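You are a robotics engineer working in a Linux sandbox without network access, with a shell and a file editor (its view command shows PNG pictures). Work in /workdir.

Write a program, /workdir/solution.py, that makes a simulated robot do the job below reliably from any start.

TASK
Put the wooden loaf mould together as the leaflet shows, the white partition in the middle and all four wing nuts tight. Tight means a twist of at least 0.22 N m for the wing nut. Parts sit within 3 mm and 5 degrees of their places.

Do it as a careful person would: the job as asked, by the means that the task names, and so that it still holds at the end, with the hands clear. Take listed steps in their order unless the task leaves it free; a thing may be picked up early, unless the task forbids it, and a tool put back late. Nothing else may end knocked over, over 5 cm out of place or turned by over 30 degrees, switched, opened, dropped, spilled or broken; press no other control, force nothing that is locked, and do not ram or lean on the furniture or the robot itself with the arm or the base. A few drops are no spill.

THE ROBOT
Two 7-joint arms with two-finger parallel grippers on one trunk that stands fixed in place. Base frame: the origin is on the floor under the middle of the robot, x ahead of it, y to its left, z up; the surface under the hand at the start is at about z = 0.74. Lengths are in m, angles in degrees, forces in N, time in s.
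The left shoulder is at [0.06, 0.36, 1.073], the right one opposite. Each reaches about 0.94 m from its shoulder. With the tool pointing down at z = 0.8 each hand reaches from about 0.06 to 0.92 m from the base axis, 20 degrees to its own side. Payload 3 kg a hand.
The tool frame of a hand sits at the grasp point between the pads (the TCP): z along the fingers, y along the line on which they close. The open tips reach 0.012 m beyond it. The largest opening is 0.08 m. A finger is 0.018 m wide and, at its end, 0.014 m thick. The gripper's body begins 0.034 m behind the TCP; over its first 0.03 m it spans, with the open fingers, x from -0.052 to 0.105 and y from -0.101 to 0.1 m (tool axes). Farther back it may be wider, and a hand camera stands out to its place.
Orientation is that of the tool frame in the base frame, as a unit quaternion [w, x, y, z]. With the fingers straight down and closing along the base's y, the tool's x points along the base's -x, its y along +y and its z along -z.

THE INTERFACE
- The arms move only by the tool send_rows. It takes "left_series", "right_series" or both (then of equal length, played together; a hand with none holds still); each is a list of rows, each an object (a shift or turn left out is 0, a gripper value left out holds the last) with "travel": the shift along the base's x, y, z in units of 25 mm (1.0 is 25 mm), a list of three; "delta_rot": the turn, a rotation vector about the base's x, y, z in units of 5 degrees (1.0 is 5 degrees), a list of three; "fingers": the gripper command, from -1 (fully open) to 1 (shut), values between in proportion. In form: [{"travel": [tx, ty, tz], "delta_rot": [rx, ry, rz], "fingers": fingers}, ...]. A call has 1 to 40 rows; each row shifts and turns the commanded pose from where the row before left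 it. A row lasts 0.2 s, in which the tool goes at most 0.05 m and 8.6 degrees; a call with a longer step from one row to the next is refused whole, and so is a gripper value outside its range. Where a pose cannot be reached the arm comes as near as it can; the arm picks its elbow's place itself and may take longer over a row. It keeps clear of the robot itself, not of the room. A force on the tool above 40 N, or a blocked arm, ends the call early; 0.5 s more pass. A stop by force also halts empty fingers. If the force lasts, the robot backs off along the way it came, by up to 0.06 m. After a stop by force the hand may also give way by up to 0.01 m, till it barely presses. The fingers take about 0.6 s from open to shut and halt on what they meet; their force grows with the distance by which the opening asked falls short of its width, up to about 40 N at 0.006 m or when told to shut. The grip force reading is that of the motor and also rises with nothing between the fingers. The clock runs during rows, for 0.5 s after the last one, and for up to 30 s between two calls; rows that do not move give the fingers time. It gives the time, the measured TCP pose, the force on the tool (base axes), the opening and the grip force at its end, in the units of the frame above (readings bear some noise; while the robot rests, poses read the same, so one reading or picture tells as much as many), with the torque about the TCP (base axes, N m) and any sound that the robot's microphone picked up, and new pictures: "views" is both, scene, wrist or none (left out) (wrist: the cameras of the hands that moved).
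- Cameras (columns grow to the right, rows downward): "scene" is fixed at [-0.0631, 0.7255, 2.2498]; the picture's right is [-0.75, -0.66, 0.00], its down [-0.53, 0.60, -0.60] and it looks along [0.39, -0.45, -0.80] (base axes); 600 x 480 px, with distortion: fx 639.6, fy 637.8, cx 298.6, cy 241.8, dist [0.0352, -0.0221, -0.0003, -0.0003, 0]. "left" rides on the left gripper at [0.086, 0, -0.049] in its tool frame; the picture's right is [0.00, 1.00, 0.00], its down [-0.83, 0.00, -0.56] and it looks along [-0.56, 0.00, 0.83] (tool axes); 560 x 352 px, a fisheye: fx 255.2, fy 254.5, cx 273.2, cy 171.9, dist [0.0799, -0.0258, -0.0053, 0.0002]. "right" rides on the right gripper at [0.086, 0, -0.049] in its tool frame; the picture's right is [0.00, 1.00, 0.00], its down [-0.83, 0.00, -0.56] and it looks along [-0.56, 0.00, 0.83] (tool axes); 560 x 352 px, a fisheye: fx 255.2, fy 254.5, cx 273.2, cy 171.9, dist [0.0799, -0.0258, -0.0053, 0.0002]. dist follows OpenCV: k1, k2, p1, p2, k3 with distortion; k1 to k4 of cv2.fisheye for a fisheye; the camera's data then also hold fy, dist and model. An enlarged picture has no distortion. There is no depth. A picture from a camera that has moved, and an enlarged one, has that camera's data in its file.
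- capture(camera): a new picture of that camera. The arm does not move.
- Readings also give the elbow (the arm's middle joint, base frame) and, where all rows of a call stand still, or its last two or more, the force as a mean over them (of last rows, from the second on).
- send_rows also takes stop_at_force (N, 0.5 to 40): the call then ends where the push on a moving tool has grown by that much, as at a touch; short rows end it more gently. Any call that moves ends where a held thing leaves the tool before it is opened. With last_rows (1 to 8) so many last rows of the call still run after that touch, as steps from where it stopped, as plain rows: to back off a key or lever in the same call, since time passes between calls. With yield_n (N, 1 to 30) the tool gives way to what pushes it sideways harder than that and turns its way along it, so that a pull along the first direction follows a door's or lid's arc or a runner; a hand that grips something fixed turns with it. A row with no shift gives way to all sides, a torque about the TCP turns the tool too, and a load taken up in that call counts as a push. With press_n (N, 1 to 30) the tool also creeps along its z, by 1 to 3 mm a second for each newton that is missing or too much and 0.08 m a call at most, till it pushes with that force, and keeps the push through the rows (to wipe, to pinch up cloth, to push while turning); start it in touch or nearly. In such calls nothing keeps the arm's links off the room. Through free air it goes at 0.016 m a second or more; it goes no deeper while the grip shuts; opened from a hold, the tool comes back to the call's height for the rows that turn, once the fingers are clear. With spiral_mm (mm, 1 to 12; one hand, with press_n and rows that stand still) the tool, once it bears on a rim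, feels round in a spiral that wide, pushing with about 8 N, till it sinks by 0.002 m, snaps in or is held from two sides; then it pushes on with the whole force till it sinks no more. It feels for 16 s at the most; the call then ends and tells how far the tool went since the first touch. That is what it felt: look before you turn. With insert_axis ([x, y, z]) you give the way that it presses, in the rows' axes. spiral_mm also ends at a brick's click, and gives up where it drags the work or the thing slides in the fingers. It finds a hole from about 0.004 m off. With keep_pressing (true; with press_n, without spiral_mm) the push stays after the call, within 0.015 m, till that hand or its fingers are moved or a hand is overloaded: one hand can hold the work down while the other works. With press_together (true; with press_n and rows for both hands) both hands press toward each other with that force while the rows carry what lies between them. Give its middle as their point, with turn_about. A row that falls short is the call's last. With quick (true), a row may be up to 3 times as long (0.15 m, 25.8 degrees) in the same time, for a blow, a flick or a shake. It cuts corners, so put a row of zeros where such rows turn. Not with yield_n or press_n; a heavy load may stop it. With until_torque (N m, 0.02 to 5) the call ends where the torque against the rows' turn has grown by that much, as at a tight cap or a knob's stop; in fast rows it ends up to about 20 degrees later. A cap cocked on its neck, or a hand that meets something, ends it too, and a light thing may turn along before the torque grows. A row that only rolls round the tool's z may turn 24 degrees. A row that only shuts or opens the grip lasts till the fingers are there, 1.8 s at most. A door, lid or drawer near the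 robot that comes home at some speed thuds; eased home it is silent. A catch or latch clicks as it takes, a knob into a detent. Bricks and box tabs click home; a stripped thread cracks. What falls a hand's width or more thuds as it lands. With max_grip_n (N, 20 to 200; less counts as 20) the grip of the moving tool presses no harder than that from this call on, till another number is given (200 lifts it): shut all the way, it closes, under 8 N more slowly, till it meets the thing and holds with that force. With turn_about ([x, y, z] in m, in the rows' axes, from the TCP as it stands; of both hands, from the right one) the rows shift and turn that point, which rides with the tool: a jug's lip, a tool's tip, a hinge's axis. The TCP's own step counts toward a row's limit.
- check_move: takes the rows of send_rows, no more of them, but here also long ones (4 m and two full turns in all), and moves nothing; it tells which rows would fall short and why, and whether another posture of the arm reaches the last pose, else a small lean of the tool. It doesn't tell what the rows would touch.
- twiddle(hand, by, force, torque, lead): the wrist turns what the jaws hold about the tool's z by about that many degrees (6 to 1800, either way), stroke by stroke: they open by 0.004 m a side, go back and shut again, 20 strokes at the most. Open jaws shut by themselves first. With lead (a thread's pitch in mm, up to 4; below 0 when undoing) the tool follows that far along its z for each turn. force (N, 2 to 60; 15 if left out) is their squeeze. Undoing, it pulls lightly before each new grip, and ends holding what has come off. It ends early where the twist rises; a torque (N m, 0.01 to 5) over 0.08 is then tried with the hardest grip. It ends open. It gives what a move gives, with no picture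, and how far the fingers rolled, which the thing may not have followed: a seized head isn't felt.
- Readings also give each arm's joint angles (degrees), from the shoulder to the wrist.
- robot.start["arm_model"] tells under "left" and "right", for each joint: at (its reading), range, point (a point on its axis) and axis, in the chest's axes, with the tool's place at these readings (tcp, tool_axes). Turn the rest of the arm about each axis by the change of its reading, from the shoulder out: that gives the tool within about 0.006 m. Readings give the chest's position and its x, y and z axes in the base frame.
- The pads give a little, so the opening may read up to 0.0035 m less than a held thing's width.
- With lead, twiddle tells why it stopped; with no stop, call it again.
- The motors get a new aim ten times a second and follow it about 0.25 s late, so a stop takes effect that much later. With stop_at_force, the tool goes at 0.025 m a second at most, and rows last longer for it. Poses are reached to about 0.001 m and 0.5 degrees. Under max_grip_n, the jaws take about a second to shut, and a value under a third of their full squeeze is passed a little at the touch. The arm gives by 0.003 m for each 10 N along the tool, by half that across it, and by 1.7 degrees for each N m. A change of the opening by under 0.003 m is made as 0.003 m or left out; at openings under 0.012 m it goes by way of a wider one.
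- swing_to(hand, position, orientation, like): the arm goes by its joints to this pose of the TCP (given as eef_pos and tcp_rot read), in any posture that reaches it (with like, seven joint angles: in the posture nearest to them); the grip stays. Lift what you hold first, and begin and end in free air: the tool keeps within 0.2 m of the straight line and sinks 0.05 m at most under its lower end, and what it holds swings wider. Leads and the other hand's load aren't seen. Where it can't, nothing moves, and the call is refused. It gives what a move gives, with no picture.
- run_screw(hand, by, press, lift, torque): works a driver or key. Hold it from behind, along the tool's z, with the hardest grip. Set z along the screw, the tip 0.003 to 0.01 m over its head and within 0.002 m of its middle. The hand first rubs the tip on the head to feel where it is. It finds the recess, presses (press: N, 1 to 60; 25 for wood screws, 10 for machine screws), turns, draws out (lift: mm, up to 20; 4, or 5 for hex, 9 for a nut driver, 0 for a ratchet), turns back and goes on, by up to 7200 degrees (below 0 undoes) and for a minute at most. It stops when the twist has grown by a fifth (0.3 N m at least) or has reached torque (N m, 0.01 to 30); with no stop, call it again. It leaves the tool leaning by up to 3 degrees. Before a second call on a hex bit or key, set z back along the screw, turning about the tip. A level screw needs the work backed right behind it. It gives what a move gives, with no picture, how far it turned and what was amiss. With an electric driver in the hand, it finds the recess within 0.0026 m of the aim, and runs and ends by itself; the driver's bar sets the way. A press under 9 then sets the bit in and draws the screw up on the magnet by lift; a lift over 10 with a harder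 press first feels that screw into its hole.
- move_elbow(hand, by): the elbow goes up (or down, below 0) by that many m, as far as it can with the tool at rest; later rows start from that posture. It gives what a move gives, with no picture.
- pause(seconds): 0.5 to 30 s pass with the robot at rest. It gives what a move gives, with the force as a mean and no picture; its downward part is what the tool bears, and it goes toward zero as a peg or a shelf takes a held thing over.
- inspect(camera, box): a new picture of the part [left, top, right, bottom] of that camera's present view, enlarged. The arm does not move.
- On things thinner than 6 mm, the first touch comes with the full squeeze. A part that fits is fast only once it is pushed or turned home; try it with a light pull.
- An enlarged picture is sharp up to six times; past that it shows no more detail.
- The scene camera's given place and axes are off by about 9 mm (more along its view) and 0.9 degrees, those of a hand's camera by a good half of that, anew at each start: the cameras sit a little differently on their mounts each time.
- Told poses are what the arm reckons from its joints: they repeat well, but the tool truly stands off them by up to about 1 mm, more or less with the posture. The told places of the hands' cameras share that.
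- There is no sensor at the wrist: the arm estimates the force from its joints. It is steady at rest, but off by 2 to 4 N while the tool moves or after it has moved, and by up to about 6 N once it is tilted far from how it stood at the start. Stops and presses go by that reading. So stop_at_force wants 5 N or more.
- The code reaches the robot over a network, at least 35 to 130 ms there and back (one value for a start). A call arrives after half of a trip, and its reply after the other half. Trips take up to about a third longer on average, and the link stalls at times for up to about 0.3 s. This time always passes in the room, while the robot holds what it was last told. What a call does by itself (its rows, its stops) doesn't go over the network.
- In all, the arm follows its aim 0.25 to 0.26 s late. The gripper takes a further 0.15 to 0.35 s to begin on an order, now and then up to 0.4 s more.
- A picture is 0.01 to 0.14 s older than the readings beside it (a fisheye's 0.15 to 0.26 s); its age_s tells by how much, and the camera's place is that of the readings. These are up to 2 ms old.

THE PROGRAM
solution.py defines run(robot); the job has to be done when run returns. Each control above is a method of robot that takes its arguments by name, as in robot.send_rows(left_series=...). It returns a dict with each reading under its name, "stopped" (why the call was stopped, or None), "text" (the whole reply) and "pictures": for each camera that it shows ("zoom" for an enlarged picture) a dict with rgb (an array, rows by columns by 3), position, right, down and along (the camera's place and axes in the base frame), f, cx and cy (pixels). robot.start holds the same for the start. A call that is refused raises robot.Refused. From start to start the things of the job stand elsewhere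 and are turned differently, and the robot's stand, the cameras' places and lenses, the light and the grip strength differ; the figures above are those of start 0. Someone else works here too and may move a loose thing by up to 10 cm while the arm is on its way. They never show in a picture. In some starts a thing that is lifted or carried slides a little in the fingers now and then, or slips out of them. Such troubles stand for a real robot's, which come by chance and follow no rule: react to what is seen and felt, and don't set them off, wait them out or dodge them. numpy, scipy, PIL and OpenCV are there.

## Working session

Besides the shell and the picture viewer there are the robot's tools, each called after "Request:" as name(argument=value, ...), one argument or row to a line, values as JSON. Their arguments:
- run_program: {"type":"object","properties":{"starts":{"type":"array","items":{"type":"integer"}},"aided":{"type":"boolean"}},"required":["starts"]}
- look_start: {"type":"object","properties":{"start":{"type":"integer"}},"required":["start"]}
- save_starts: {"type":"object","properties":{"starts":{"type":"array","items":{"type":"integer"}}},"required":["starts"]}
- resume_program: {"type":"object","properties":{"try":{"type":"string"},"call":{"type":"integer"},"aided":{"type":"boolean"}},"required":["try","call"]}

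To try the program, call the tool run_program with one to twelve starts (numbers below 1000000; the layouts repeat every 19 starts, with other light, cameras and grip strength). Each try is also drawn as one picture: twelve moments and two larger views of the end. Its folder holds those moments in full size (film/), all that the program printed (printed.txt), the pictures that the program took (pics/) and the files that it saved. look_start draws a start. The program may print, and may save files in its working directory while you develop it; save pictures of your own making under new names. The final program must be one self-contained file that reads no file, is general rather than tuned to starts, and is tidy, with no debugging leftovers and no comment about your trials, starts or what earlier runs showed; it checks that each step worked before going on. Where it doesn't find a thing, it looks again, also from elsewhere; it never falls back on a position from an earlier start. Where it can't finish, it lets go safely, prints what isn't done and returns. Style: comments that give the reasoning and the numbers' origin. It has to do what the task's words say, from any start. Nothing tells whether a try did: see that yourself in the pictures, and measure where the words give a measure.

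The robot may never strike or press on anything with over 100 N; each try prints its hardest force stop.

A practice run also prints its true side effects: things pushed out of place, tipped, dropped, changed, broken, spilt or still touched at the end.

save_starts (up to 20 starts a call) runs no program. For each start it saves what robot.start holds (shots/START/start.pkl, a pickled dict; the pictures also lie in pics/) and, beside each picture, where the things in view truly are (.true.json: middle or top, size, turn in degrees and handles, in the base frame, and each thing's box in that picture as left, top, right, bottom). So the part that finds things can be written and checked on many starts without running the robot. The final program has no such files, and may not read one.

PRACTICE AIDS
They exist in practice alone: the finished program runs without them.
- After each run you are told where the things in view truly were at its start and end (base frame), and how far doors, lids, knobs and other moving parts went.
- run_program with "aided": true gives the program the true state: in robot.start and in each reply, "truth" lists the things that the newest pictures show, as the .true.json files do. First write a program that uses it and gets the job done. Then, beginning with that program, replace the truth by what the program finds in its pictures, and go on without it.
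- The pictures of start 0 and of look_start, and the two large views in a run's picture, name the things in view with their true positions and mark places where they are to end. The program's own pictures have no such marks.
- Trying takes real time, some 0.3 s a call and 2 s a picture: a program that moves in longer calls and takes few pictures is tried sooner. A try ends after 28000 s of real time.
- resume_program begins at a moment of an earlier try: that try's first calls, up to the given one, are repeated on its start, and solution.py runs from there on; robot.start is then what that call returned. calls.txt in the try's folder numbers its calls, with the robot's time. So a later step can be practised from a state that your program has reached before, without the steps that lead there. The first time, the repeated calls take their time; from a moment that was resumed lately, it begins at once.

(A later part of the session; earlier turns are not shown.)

```bash
cd /workdir; cat src/70_screw.py; cat tmp/devlog.py tmp/mk.sh tmp/resume.py
```

```text
TIGHT = 0.3      # N m that the twist has to read; 0.22 is asked, and the mean of the readings is good to 0.05
FREE_RUN = 1500  # degrees that a nut surely runs free: it starts 5.5 mm above its seat, and the pitch is 1 mm
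FORK_HEIGHT = SIDE_TOP + 0.017  # the TCP's, with the fingertips 4.5 mm above the side


class Job(Nutwork):
    """Screwing the nuts on, and the job as a whole."""
    def touch(self, arm):
        """Lower the held nut till it bears, and leave it pressing with about 3 N; gives the hand's height."""
        stopped = arm.shift(-0.018 * Z, step=0.0015, stop_at_force=8, still=0)
        st(arm, 'touch', stopped and stopped[:20])
        arm.shift(-0.001 * Z)
        st(arm, 'pressed')
        return arm.pose.p[2]

    def find_stud(self, view, guess, others):
        """The place of a stud's top at the guess's height, or None."""
        fits = [fit(STUD, Pose(guess + [x, y, 0]), [view], (0.0015, 0.0008, 0.0004),
                    (0.002, 0.002, 0.0001, 0.01, 0.01, 0.01), others)
                for x, y in product(np.arange(-2, 3) * 0.0025, repeat=2)]
        pose, support, count = max(fits, key=lambda f: f[1] * min(f[2], 20))
        log('   stud', (pose.p - guess) * 1000, support, count, sorted([round(f[1], 2) for f in fits if np.linalg.norm(f[0].p - pose.p) > 0.001])[-2:])
        keep('stud', view, STUD, pose)
        return pose.p if support > 0.45 else None

    def onto_stud(self, arm, seat):
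        """Set the held nut onto its stud; False if it has to be gripped anew.

        It is first stood on the side, behind the stud. That levels it, tells the hand's height with the nut
        on the wood, and shows nut and stud on one plane, where a single picture gives the way between them.
        """
        for _ in range(3):
            endward = unit(seat.p * X)
            beside = seat.moved(-0.026 * endward)
            yaws = heading(self.base.pose.R @ -endward) + np.array([0, 25, -25, 45, -45])
            if not self.stand_over(arm, (self.base.pose @ beside).p + arm.hold.p[2] * Z, 0.035, 215, yaws):
                raise Trouble('the hand has no room to turn at a stud')
            self.refit_mould([arm.look()], arm)
            arm.line(Pose((self.base.pose @ beside).p - arm.aim.R @ arm.hold.p + 0.008 * Z, arm.aim.R), step=0.012)
            on_wood = self.touch(arm)
            arm.rest()
            view = arm.zoom(cube((self.base.pose @ seat.toward(beside, 0.6)).p + 0.008 * Z, 0.024))
            clear = self.check_nut_hold(arm, view)
            nut, hand = arm.pose @ arm.hold, arm.pose
            top = self.find_stud(view, np.r_[(self.base.pose @ seat).p[:2], nut.p[2] + STUD_TOP - SIDE_TOP], [(NUT, nut)])
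            arm.shift(0.015 * Z, step=0.008, still=0)
            # Off the hand's axis or aslant, the nut would bind as the hand rolls.
            if not clear or tilt(nut) > 5 or np.linalg.norm(arm.hold.p[:2]) > 0.0025:
                break
            if top is not None:
                over = hand.moved((top - nut.p) * [1, 1, 0] + 0.013 * Z)
                arm.line(over, step=0.012)
                arm.aim = arm.aim.toward(arm.pose, 0.4)
                arm.line(over)
                log('   over err', (arm.pose.p - over.p) * 1000)
                # The stud stands 9 mm above the wood, and its end goes 3.5 mm into a nut that is centred.
                height = self.touch(arm) - on_wood
                log('   height %.1f' % (height * 1000))
                if 0.002 < height < 0.0073:
                    return True
                arm.shift(0.012 * Z, step=0.006, still=0)
        arm.shift(0.03 * Z)
        return False

    def screw_on(self, arm, nut, seat):
        """Take an upright nut by its tips, and give it its first three quarters of a turn on a stud."""
        room = self.room(arm, nut).widened(0.0015)
        nut.pose = self.settled(flat(*nut.pose(TIPS).mean(0)[:2], nut.pose.p[2], heading(nut.pose.R[:, 0])))
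        grips = [(pose, posture_for(arm, pose, room)) for pose, inset in tip_grips(nut, room, [0]) if inset > 4]
        grips = [(pose, q) for pose, q in grips if q is not None]
        if not grips:
            return self.turn_over(arm, nut, arm)
        if not self.pinch(arm, nut, *min(grips, key=lambda g: arm.chain.strain(g[1]) + 0.1 * abs(g[1][6] - arm.q[6]))):
            return
        if not self.onto_stud(arm, seat):
            return self.set_down(arm, arm)
        back, on = self.roll_room(arm, arm.aim, arm.q)
        arm.send(arm.roll_rows(back, 18) + [row(), row(-0.0007 * Z)])  # as much as the thread will draw it down
        st(arm, 'rolled back %d' % back)
        arm.send(arm.roll_rows(on - back, 15) + [row()], until_torque=0.5)
        st(arm, 'rolled on %d' % (on - back), self.state['stopped'])
        held = arm.pose @ arm.hold
        nut.seat, nut.wings, nut.wound = seat, heading(held.R[:, 0]), on - back
        self.place_mould(self.base.pose.moved((held.p - (self.base.pose @ seat).p) * [1, 1, 0]))
        self.let_go(arm, NUT_OPENING, 0.025)
        keep('started', arm.zoom(cube(nut.pose(NUT_MIDDLE), 0.025)), NUT, Pose())

    def twist(self, arm):
        """The torque against the hand's clockwise turn: a mean, since a reading under load is 0.08 N m off."""
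        readings = []
        for _ in range(4):
            arm.rest()
            readings.append(arm.read('ft_torque')[2])
        log('      twist', np.array(readings), 'q7 %.0f' % np.degrees(arm.q[6]), arm.read('contact_force'), arm.opening)
        return np.mean(readings)

    def pull_tight(self, arm, most):
        """Turn on in small steps, by at most so many degrees, and open; True if the nut has taken the twist."""
        loaded = 0
        for step in range(int(min(most, 60) / 5)):
            arm.send(arm.roll_rows(5))
            loaded = self.twist(arm)
            if loaded > TIGHT + 0.13 or (step > 4 and loaded < 0.1):  # the reading's zero is up to 0.1 N m off
                break
        arm.fingers(NUT_OPENING)
        return loaded - self.twist(arm) > TIGHT

    def tighten(self, arm, nut):
        """Wind a nut down and tight, by half turns.

        The fingers shut on its boss, with the wings standing out between them. So the pads' edges drive the
        wings, where a grip on their tips would slip at 0.1 N m.
        """
        place = np.r_[nut.pose.p[:2], FORK_HEIGHT]
        if not self.stand_over(arm, place, 0.03, 215, heading(-arm.aim.R[:, 0]) + np.arange(0, 360, 90)):
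            raise Trouble('the hand has no room to turn at a stud')
        arm.fingers(NUT_OPENING)
        if arm.line(Pose(place, arm.aim.R), step=0.005, stop_at_force=10):
            raise Lost('the fingers met something on the way to a stud')
        for _ in range(24):
            back, on = self.roll_room(arm, arm.aim, arm.q)
            last = on - min(25, on - back - 200)  # some room is kept for the last pull
            start = last - 200 + (heading(arm.aim.R[:, 0]) - nut.wings - last + 200) % 180
            arm.send(arm.roll_rows(start) + [row(), row(opening=0)])
            st(arm, 'grip %d..%d' % (start, last))
            if arm.opening < 0.008:  # the stud alone is 6 mm thick
                nut.seat = None
                raise Lost('a nut has come off its stud')
            was = arm.q[6]
            stopped = arm.send(arm.roll_rows(last - start, 18 if nut.wound + last - start < FREE_RUN else 6), until_torque=0.3)
            st(arm, 'stroke %d' % nut.wound, stopped and stopped[:60])
            if stopped:
                nut.tight = self.pull_tight(arm, self.roll_room(arm, arm.aim, arm.q)[1])
            else:
                arm.fingers(NUT_OPENING)
            nut.wound += abs(np.degrees(arm.q[6] - was))
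            nut.wings = heading(arm.aim.R[:, 0]) + (10 if stopped else 0)  # under load the wings lag
            if nut.tight:
                log('TIGHT', nut.wound / 360, self.state['t'])
                arm.shift(0.05 * Z)
                keep('done', arm.zoom(cube(nut.pose(NUT_MIDDLE), 0.025)), NUT, Pose())
                return
        raise Trouble('a nut does not draw tight')

    def handiest(self, point):
        """The arm that works most easily at a point."""
        return min(self.arms, key=lambda arm: effort(arm, point))

    def put_nut(self):
        """Pair the loose nuts with the free studs and the arms, and put on the easiest of them."""
        nuts, seats = self.loose('nut'), self.free_seats('nut')
        if not nuts:
            raise Lost('a nut was not found')

        def way(nut, seat):
            place, stud = nut.pose.p, (self.base.pose @ seat).p
            handed = effort(self.handiest(place), place) + 1
            return min(((effort(arm, stud) + min(effort(arm, place), handed) + np.linalg.norm(place - stud), arm)
                        for arm in self.arms), key=lambda option: option[0])

        order = min(permutations(seats), key=lambda order: sum(way(*pair)[0] for pair in zip(nuts, order)))
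        nut, seat = min(zip(nuts, order), key=lambda pair: way(*pair)[0])
        taker = way(nut, seat)[1]
        log('NUT', nut.pose.p, seat.p, taker.name, self.state['t'])
        for _ in range(8):
            arm = taker if effort(taker, nut.pose.p) < 1 else self.handiest(nut.pose.p)
            self.study(arm, nut)
            if arm is taker and tilt(nut.pose) < 10:
                self.screw_on(arm, nut, seat)
            else:
                self.turn_over(arm, nut, taker)
            if nut.seat:
                return self.tighten(taker, nut)
        raise Trouble('a nut does not go onto its stud')

    def free_hands(self):
        """After a step has failed: put down what a hand holds, and lift the hand clear."""
        for arm in self.arms:
            if arm.load:
                arm.shift(max(0.86 - (arm.pose @ arm.hold).p[2], 0) * Z, step=0.015)
                self.set_down(arm, arm) if arm.load.name == 'nut' else self.put_aside(arm, arm)
            elif arm.pose.p[2] < 0.9:
                self.let_go(arm)

    def missing(self):
        """What is still to do, in words."""
        wood = 6 - len(self.seated(*WOOD))
        nuts = 4 - sum(nut.tight for nut in self.seated('nut'))
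        return [f'{count} {what}' for count, what in ((wood, 'wooden parts not in place'), (nuts, 'nuts not tight')) if count]

    def carry_on(self):
        """Look the table over, and do the wooden parts in the leaflet's order or, if they are all in place, the nuts."""
        self.survey()
        if self.loose(*WOOD):
            for name in ('side', 'end wall', 'partition'):
                while self.loose(name):
                    self.put_next(name)
                    if name == 'side':
                        self.draw_near()
            checkpoint(self, 'walls')
            return
        checkpoint(self, 'nuts%d' % self.surveys)
        for nut in self.seated('nut'):
            if not nut.tight:
                self.tighten(self.handiest(nut.pose.p), nut)
        while self.free_seats('nut'):
            self.put_nut()


def effort(arm, point):
    """How hard it is for an arm to work at a point, fingers down; above 1 is out of its easy reach."""
    far = arm.stretch(point)
    return abs(far - 0.55) + 100 * max(far - FARTHEST + 0.01, NEAREST - 0.02 - far, 0)


def run(robot):
    job = Job(robot)
    for _ in range(14):
        try:
            job.free_hands()
            job.carry_on()
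        except (Trouble, robot.Refused) as trouble:
            log(traceback.format_exc())
            print(f'{trouble}; looking again')
        if not job.missing():
            break
    try:
        job.free_hands()
        for arm in job.arms:
            job.park(arm)
    except (Trouble, robot.Refused) as trouble:
        print(trouble)
    print('not done: ' + ', '.join(job.missing()) if job.missing() else 'the mould is put together')


import pickle, time, traceback
_LOG=open('log.txt','w'); _T0=time.time(); _K=[0]
def log(*a):
    _LOG.write(' '.join((np.array2string(np.round(x,4),separator=',',suppress_small=True) if isinstance(x,np.ndarray) else ('%.4g'%x if isinstance(x,float) else str(x))) for x in a)+'\n'); _LOG.flush()
def dump(name,obj): pickle.dump(obj,open(name+'.pkl','wb'))
def pk(v): return (v.pic,v.tool.p,v.opening)
def st(a,tag,s=None): log('  ',tag,'t=%.1f'%a.bench.state['t'],a.pose.p,'F',a.read('contact_force').round(1),'T',a.read('ft_torque').round(2),'op %.4f'%a.opening,'q7 %.0f'%np.degrees(a.q[6]),s or '')
def keep(tag,v,shape,pose):
    k=2 if v.model=='fisheye' else 1
    img=cv2.resize(v.rgb,None,fx=k,fy=k,interpolation=cv2.INTER_CUBIC)
    P=pose(shape.seen_from(pose.inv()(v.p))[0]); P=P[in_the_open(v,P)] if len(P) else P
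    for u in v.project(P): cv2.circle(img,(int(((u[0]+.5)*k-.5)*16),int(((u[1]+.5)*k-.5)*16)),20,(0,255,0),-1,cv2.LINE_AA,4)
    _K[0]+=1; cv2.imwrite('k%03d_%s.jpg'%(_K[0],tag),img[...,::-1]); log('   [k%03d]'%_K[0])
KINDS=[BASE,SIDE,WALL]+BOARDS+[NUT,LUMP]
def checkpoint(j,name):
    def seat(t): return None if not t.seat else (0 if t.name=='base' else 1+[s is t.seat for s in SEATS[t.name]].index(True))
    d=dict(t=j.state['t'],things=[(t.name,KINDS.index(t.shape) if t.shape in KINDS else (t.shape.body.middle,t.shape.body.half),t.pose.p,t.pose.R,seat(t),(t.wings,t.wound,t.tight) if t.name=='nut' else None) for t in j.things],
           arms=[(a.fix,a.parked) for a in j.arms],start={k:v for k,v in j.robot.start.items()},points=j.points,surveys=j.surveys,drawn=j.drawn)
    dump(name,d); log('CHECKPOINT',name,'t',j.state['t'])
#!/bin/bash
cd /workdir; cat src/[0-9]*.py tmp/devlog.py $1 > solution.py; python3 -m py_compile solution.py
class Shim:
    def __init__(self,robot,start): self.__dict__['r']=robot; self.__dict__['start']=start
    def __getattr__(self,n): return getattr(self.r,n)
def restore(cls,robot,path):
    d=pickle.load(open(path,'rb')); kinds=[BASE,SIDE,WALL]+BOARDS+[NUT,LUMP]
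    now=robot.start
    j=cls(Shim(robot,d['start'])); j.state=now; j.points,j.surveys,j.drawn=d['points'],d['surveys'],d['drawn']
    for a,(fix,parked) in zip(j.arms,d['arms']): a.fix,a.parked,a.aim=fix,parked,a.pose
    for name,k,p,R,seat,nut in d['things']:
        t=Nut(p) if name=='nut' else Thing(name,None,None)
        t.shape,t.pose=kinds[k] if isinstance(k,int) else Shape(1,[k[0][0]-k[1][0],k[0][0]+k[1][0]]),Pose(p,R)
        t.seat=None if seat is None else Pose() if seat==0 else SEATS[name][seat-1]
        if nut: t.wings,t.wound,t.tight=nut
        j.things.append(t)
    return j
```

```bash
cd /workdir; cat src/00_head.py src/10_cam.py src/11_boxes.py src/12_fit.py
```

```text
from itertools import permutations, product

import cv2
import numpy as np
from scipy.optimize import least_squares
from scipy.spatial.transform import Rotation as Rot

cv2.setNumThreads(1)
X, Y, Z = np.eye(3)
DOWN = np.diag([-1.0, 1.0, -1.0])       # fingers straight down, closing along the base's y
CAMERA = np.array([0.086, 0.0, -0.049])  # the hand camera's place in the tool frame
CAMERA_LEAN = 34.2                      # it looks this far off the tool's z, toward the fingers


class Trouble(Exception):
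    """A step did not work."""


class Lost(Trouble):
    """A thing is not where it was, so the table has to be looked over again."""


def turn(axis, degrees):
    return Rot.from_rotvec(np.radians(degrees) * unit(np.asarray(axis, float))).as_matrix()


def unit(v):
    return v / (np.linalg.norm(v, axis=-1, keepdims=True) + 1e-12)


def rotvec(R):
    """A rotation as a vector in degrees."""
    return np.degrees(Rot.from_matrix(R).as_rotvec())


def angle(a, b):
    return np.degrees(np.arccos(np.clip(unit(a) @ unit(b), -1, 1)))


def heading(v):
    return np.degrees(np.arctan2(v[1], v[0]))


class Pose:
    """A frame: its origin p and its axes, the columns of R."""
    def __init__(self, p=(0, 0, 0), R=np.eye(3)):
        self.p, self.R = np.array(p, float), np.array(R, float)

    def __matmul__(self, other):
        return Pose(self.p + self.R @ other.p, self.R @ other.R)

    def __call__(self, points):
        return np.asarray(points) @ self.R.T + self.p

    def inv(self):
        return Pose(-self.R.T @ self.p, self.R.T)

    def moved(self, shift):
        return Pose(self.p + shift, self.R)

    def turned(self, axis, degrees):
        return Pose(self.p, turn(axis, degrees) @ self.R)

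    def toward(self, other, share):
        step = Rot.from_rotvec(np.radians(rotvec(other.R @ self.R.T)) * share).as_matrix()
        return Pose(self.p + share * (other.p - self.p), step @ self.R)

    def gap(self, other):
        """Distance (m) and angle (degrees) to another pose."""
        return np.linalg.norm(other.p - self.p), np.linalg.norm(rotvec(other.R @ self.R.T))


def flat(x, y, z, yaw):
    return Pose([x, y, z], turn(Z, yaw))


def facing(point, eye):
    """A frame at the point with its z toward the eye."""
    z = unit(eye - point)
    x = unit(np.cross(Y if abs(z[1]) < 0.9 else X, z))
    return Pose(point, np.array([x, np.cross(z, x), z]).T)


def hand_axes(yaw, lean=0.0):
    """Fingers down, turned by yaw, then leaning so that the camera looks more steeply down."""
    return turn(Z, yaw) @ turn(Y, lean) @ DOWN


MOUNT = turn(Y, -CAMERA_LEAN) @ np.array([Y, -X, Z]).T  # the camera's axes in the tool frame


class View:
    """One picture with its camera's pose, corrected by the mount's measured error."""
    def __init__(self, pic, fix=np.zeros(6), tcp=None, opening=None):
        self.pic, self.opening, self.tool = pic, opening, None
        self.rgb = np.ascontiguousarray(pic['rgb'])
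        self.h, self.w = self.rgb.shape[:2]
        self.f = np.array([pic['f'], pic.get('fy', pic['f'])], float)
        self.c = np.array([pic['cx'], pic['cy']]) - 0.5  # told from the picture's corner, not its first pixel
        self.model = pic.get('model')
        self.k = np.array(pic.get('dist', np.zeros(5)), float)
        u, _, vt = np.linalg.svd(np.array([pic['right'], pic['down'], pic['along']], float).T)
        self.told = np.array(pic['position'], float), u @ vt
        if tcp is not None:
            # The told place and the told TCP differ by up to 1 mm; moves go by the TCP, so it rules.
            self.tool = Pose(tcp, u @ vt @ MOUNT.T)
            self.told = self.tool(CAMERA), u @ vt
        self.blurred = {}
        self.correct(fix)

    def correct(self, fix):
        p, R = self.told
        self.p, self.R = p + R @ fix[:3], R @ Rot.from_rotvec(fix[3:]).as_matrix()
        return self

    def pixel(self, v):
        """Pixels of points given in the camera's own axes."""
        x, y, z = v[..., 0], v[..., 1], v[..., 2]
        k = self.k
        if self.model == 'fisheye':
            r = np.hypot(x, y) + 1e-12
            t = np.arctan2(r, z)
            t2 = np.minimum(t, 1.3) ** 2
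            s = t * (1 + t2 * (k[0] + t2 * (k[1] + t2 * (k[2] + t2 * k[3])))) / r
        else:
            s = 1 / np.maximum(z, 1e-4)
            if self.model == 'radial':
                r2 = np.minimum((x * x + y * y) * s * s, 1.0)
                s = s * (1 + r2 * (k[0] + r2 * k[1]))
        return np.stack([x * s * self.f[0] + self.c[0], y * s * self.f[1] + self.c[1]], -1)

    def project(self, X):
        return self.pixel((np.asarray(X) - self.p) @ self.R)

    def bearing(self, uv):
        """Unit rays of pixels in the camera's own axes."""
        m = (np.asarray(uv, float) - self.c) / self.f
        r = np.linalg.norm(m, axis=-1, keepdims=True) + 1e-12
        k = self.k
        if self.model == 'fisheye':
            t = r.copy()
            for _ in range(8):
                t2 = np.minimum(t, 1.3) ** 2
                t = r / (1 + t2 * (k[0] + t2 * (k[1] + t2 * (k[2] + t2 * k[3]))))
        else:
            t = r.copy()
            if self.model == 'radial':
                for _ in range(5):
                    t = r / (1 + t * t * (k[0] + t * t * k[1]))
            t = np.arctan(t)
        return np.concatenate([m / r * np.sin(t), np.cos(t)], -1)

    def ray(self, uv):
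        return self.bearing(uv) @ self.R.T

    def on_plane(self, uv, z):
        d = self.ray(uv)
        return self.p + d * ((z - self.p[2]) / d[..., 2:])

    def inside(self, points):
        """Which points lie in the picture, within the lens circle and short of the hand's body."""
        v = (points - self.p) @ self.R
        uv = self.pixel(v)
        ok = (uv > 3).all(-1) & (uv < [self.w - 4, self.h - 4]).all(-1)
        return ok & (unit(v)[..., 2] > 0.47) & (v[..., 1] < 0.72 * v[..., 2])

    def tones(self, blur):
        """Log colours, in which an edge is as strong in shade as in light; blur in px."""
        blur = 0.8 * 2 ** int(np.clip(np.round(np.log2(blur / 0.8)), 0, 3))
        if blur not in self.blurred:
            self.blurred[blur] = cv2.GaussianBlur(np.log(self.rgb + np.float32(20)), (0, 0), blur)
        return self.blurred[blur], blur


def sample(image, uv):
    """An image's values at these pixels, of any array shape."""
    grid = uv.reshape(-1, uv.shape[-2], 2).astype(np.float32)
    values = cv2.remap(image, grid, None, cv2.INTER_LINEAR, borderMode=cv2.BORDER_REPLICATE)
    return values.reshape(uv.shape[:-1] + image.shape[2:])


class Boxes:
    """A body as boxes, each given by its low and high corner, to keep things clear of each other."""
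    def __init__(self, *corners):
        corners = np.reshape(np.array(corners, float), (-1, 2, 3))
        self.middle, self.half = corners.mean(1), np.abs(corners[:, 1] - corners[:, 0]) / 2
        self.axes = np.tile(np.eye(3), (len(corners), 1, 1))  # as rows

    def at(self, pose):
        moved = Boxes()
        moved.middle, moved.half, moved.axes = pose(self.middle), self.half, self.axes @ pose.R.T
        return moved

    def widened(self, by):
        """Upright boxes, made wider to all sides but no higher."""
        wide = self.at(Pose())
        wide.half = self.half + [by, by, 0]
        return wide

    def __add__(self, other):
        both = Boxes()
        both.middle, both.half, both.axes = (np.concatenate([getattr(self, name), getattr(other, name)])
                                             for name in ('middle', 'half', 'axes'))
        return both

    def gap(self, other, far=0.03):
        """The least gap to another body, up to far and below 0 if they overlap: by separating axes."""
        spans = [np.einsum('nij,ni->nj', np.abs(body.axes), body.half) for body in (self, other)]
        apart = other.middle - self.middle[:, None]
        i, j = np.nonzero((np.abs(apart) - spans[0][:, None] - spans[1]).max(2) < far)
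        a, b = self.axes[i], other.axes[j]
        ways = np.concatenate([a, b, unit(np.cross(a[:, :, None], b[:, None]).reshape(-1, 9, 3) + 1e-9)], 1)
        reach = sum(np.abs(ways @ axes.transpose(0, 2, 1)) @ half[..., None]
                    for axes, half in ((a, self.half[i]), (b, other.half[j])))
        return float((np.abs(ways @ apart[i, j][..., None]) - reach).max(1).min(initial=far))


def rod(a, b, radius):
    """A box round the line from a to b."""
    return Boxes([(-radius,) * 3, (radius, radius, np.linalg.norm(b - a) + radius)]).at(facing(a, b))


def finger_corners(opening):
    """Both fingers in the tool frame: the pad, the slanting shank, the root."""
    return [np.sort([[-x, s * (opening / 2 + y0), z0], [x, s * (opening / 2 + y1), z1]], 0) for s in (-1, 1)
            for x, y0, y1, z0, z1 in ((0.009, 0, 0.014, -0.007, 0.0124), (0.009, 0.007, 0.02, -0.016, -0.007),
                                      (0.011, 0.011, 0.027, -0.04, -0.016))]


# The gripper's body, rounded toward the fingers, the wrist's last link and the camera.
HAND = (Boxes([(-0.04, -0.101, -0.045), (0.04, 0.101, -0.034)], [(-0.052, -0.101, -0.13), (0.052, 0.101, -0.045)],
              [(-0.05, -0.05, -0.3), (0.05, 0.05, -0.13)])
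        + Boxes([(-0.03, -0.011, -0.06), (0.03, 0.03, 0.002)]).at(Pose(CAMERA, MOUNT)))
class Shape:
    """A thing as the edges that it shows and the convex solids that hide them."""
    def __init__(self, spacing, *corners):
        self.spacing, self.cones, self.solids = spacing, [], []
        self.body = Boxes(*corners)
        self.marks = np.zeros((0, 4, 3))  # point, tangent and the normals of the two faces that meet

    def edge(self, a, b, face, other=None, spacing=None):
        a, b = np.array(a, float), np.array(b, float)
        n = max(1, int(round(np.linalg.norm(b - a) / (spacing or self.spacing))))
        rest = [unit(b - a), face, face if other is None else other]
        self.marks = np.r_[self.marks, [[a + (b - a) * (i + 0.5) / n, *rest] for i in range(n)]]

    def ring(self, centre, radius, face, rim=False, n=16):
        """A level circle: a hole's mouth, or with rim a round body's edge."""
        for a in np.arange(n) * 2 * np.pi / n:
            out = np.array([np.cos(a), np.sin(a), 0])
            self.marks = np.r_[self.marks, [[centre + radius * out, np.cross(Z, out), face, out if rim else face]]]

    def solid(self, normals, points):
        normals = unit(np.array(normals, float))
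        self.solids.append((normals, (normals * points).sum(1)))

    def block(self, low, high):
        self.solid([X, Y, Z, -X, -Y, -Z], np.array([high] * 3 + [low] * 3, float))

    def box(self, low, high, skip=()):
        """A box with its twelve edges, less those between the pairs of faces in skip."""
        ends = np.array([low, high], float)
        for i, j, k in ((0, 1, 2), (1, 2, 0), (2, 0, 1)):
            for u in (0, 1):
                for v in (0, 1):
                    if {'-+'[u] + 'xyz'[j], '-+'[v] + 'xyz'[k]} not in skip:
                        line = ends.copy()
                        line[:, j], line[:, k] = ends[u, j], ends[v, k]
                        self.edge(*line, np.eye(3)[j] * (2 * u - 1), np.eye(3)[k] * (2 * v - 1))
        self.block(low, high)

    def add(self, other, pose):
        """Take in another shape that stands upright at this pose."""
        self.marks = np.r_[self.marks, other.marks @ pose.R.T + np.outer([1, 0, 0, 0], pose.p)]
        self.cones += [(pose(foot), *sizes) for foot, *sizes in other.cones]
        self.solids += [(n @ pose.R.T, offsets + n @ pose.R.T @ pose.p) for n, offsets in other.solids]
        self.body += other.body.at(pose)

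    def hides(self, points, eye, margin):
        """Which points the solids, grown by margin, hide from the eye (all in the shape's frame)."""
        hidden = np.zeros(len(points), bool)
        for normals, offsets in self.solids:
            out, rate = points @ normals.T - offsets - margin, (eye - points) @ normals.T
            at = -out / np.where(np.abs(rate) < 1e-9, 1e-9, rate)
            enter = np.where(rate <= -1e-9, at, 0).max(1, initial=0)
            hidden |= enter < np.where(rate > -1e-9, at, 1).min(1, initial=1)
        return hidden

    def seen_from(self, eye):
        """Points and tangents of the edges that show from there, outlines of round parts included."""
        points, tangents, face, other = self.marks.transpose(1, 0, 2)
        sight = unit(eye - points)
        keep = ((face * sight).sum(1) > 0.03) | ((other * sight).sum(1) > 0.03)
        points, tangents = [points[keep]], [tangents[keep]]
        for foot, r0, height, r1, n in self.cones:
            d = eye - foot
            cosine = (r0 + (r1 - r0) * d[2] / height) / (np.hypot(d[0], d[1]) + 1e-9)
            if abs(cosine) < 0.95:
                for side in (-1, 1):
                    a = np.arctan2(d[1], d[0]) + side * np.arccos(cosine)
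                    out = np.array([np.cos(a), np.sin(a), 0])
                    run = (r1 - r0) * out + height * Z
                    points.append(foot + r0 * out + np.outer((np.arange(n) + 0.5) / n, run))
                    tangents.append(np.tile(unit(run), (n, 1)))
        points, tangents = np.concatenate(points), np.concatenate(tangents)
        keep = ~self.hides(points, eye, -0.0002) & (np.abs((tangents * unit(eye - points)).sum(1)) < 0.96)
        return points[keep], tangents[keep]


def finger_shape(opening):
    shape = Shape(0.002)
    for low, high in finger_corners(opening):
        shape.block(low, high)
    return shape


def in_the_open(view, points, others=(), fingers=True):
    """Which points the view shows, past the fingers and the other (shape, pose) pairs."""
    ok = view.inside(points)
    screens = list(others) + ([(finger_shape(view.opening), view.tool)] if fingers and view.tool else [])
    for shape, pose in screens:
        back = pose.inv()
        ok &= ~shape.hides(back(points), back(view.p), 0.0006)
    return ok


def find_edges(view, points, tangents, reach):
    """Look across each expected edge, reach (m) either way, for a step in colour.

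    Gives the found pixel, the edge's normal there, metres per pixel and the step's strength (0 to 1).
    """
    uv = view.project(points)
    along = unit(view.project(points + 1e-4 * tangents) - uv)
    across = along[:, ::-1] * [1, -1]
    scale = np.linalg.norm(points - view.p, axis=1) / view.f[0]
    step = np.maximum(reach / scale / 8, 0.3)
    tones, blur = view.tones(np.median(step) * 0.9)
    offsets = np.arange(-10, 11)[:, None, None] * step[:, None, None, None] * across[:, None, None]
    spread = np.array([-1.5, 0, 1.5])[:, None] * blur * along[:, None, None]
    profile = sample(tones, uv[:, None, None] + offsets + spread).mean(2)
    rise = np.linalg.norm(profile[:, 2:] - profile[:, :-2], axis=2) / (2 * step[:, None]) * blur
    low, mid, high = rise[:, :-2], rise[:, 1:-1], rise[:, 2:]
    strength = mid ** 2 / (mid ** 2 + 0.04 ** 2) * ((mid >= low) & (mid > high))  # grain gives about 0.01
    k = (strength * mid ** 0.25 * np.exp(-(np.arange(-8, 9) / 8) ** 2)).argmax(1)
    low, mid, high, strength = (a[np.arange(len(k)), k] for a in (low, mid, high, strength))
    peak = (k - 8 + np.clip((low - high) / (2 * (low - 2 * mid + high) - 1e-9), -0.5, 0.5)) * step
    return uv + peak[:, None] * across, across, scale, strength


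def edge_sightings(shape, pose, views, reach, others=(), fingers=True):
    sightings = []
    for view in views:
        points, tangents = shape.seen_from(pose.inv()(view.p))
        keep = in_the_open(view, pose(points), others, fingers)
        if keep.sum() > 3:
            found = find_edges(view, pose(points[keep]), tangents[keep] @ pose.R.T, reach)
            sightings.append((view, points[keep], *found))
    return sightings


def edge_misses(sightings, pose):
    """How far (m) each expected edge lies off the found one."""
    return np.concatenate([((view.project(pose(points)) - uv) * across).sum(1) * scale
                           for view, points, uv, across, scale, _ in sightings])


def nudged(pose, change):
    return Pose(pose.p + change[:3], cv2.Rodrigues(np.array(change[3:], float))[0] @ pose.R)


def fit(shape, pose, views, reaches, slack, others=(), axes=np.eye(3)):
    """Draw the shape's edges onto those in the views, looking less far each round.

    slack: how far the pose may well be off, in m along and degrees about the axes.
    Gives the pose, the share of its edges that were found in place, and their number.
    """
    axes = np.kron(np.eye(2), axes)
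    stiff = axes @ np.diag(np.r_[slack[:3], np.radians(slack[3:])] ** -2.0) @ axes.T
    prior = pose
    for reach in reaches:
        sightings = edge_sightings(shape, pose, views, reach, others)
        if not sightings:
            return pose, 0.0, 0
        scale, strength = (np.concatenate([s[i] for s in sightings]) for i in (4, 5))
        noise = np.maximum(0.3 * reach, 0.6 * scale)
        miss = edge_misses(sightings, pose)
        J = np.array([edge_misses(sightings, nudged(pose, e * 1e-5)) - miss for e in np.eye(6)]).T / 1e-5
        off = np.r_[pose.p - prior.p, np.radians(rotvec(pose.R @ prior.R.T))]
        change = np.zeros(6)
        for _ in range(4):
            # Neighbouring points on an edge share their errors, so each counts as a third.
            weight = strength / (1 + ((miss + J @ change) / noise) ** 2) ** 2 / noise ** 2 / 3
            change = -np.linalg.solve(J.T @ (J * weight[:, None]) + stiff, J.T @ (weight * miss) + stiff @ off)
        pose = nudged(pose, change)
    agree = strength * np.exp(-((miss + J @ change) / (1.5 * noise)) ** 2)
    return pose, float(agree.mean()), len(agree)
```

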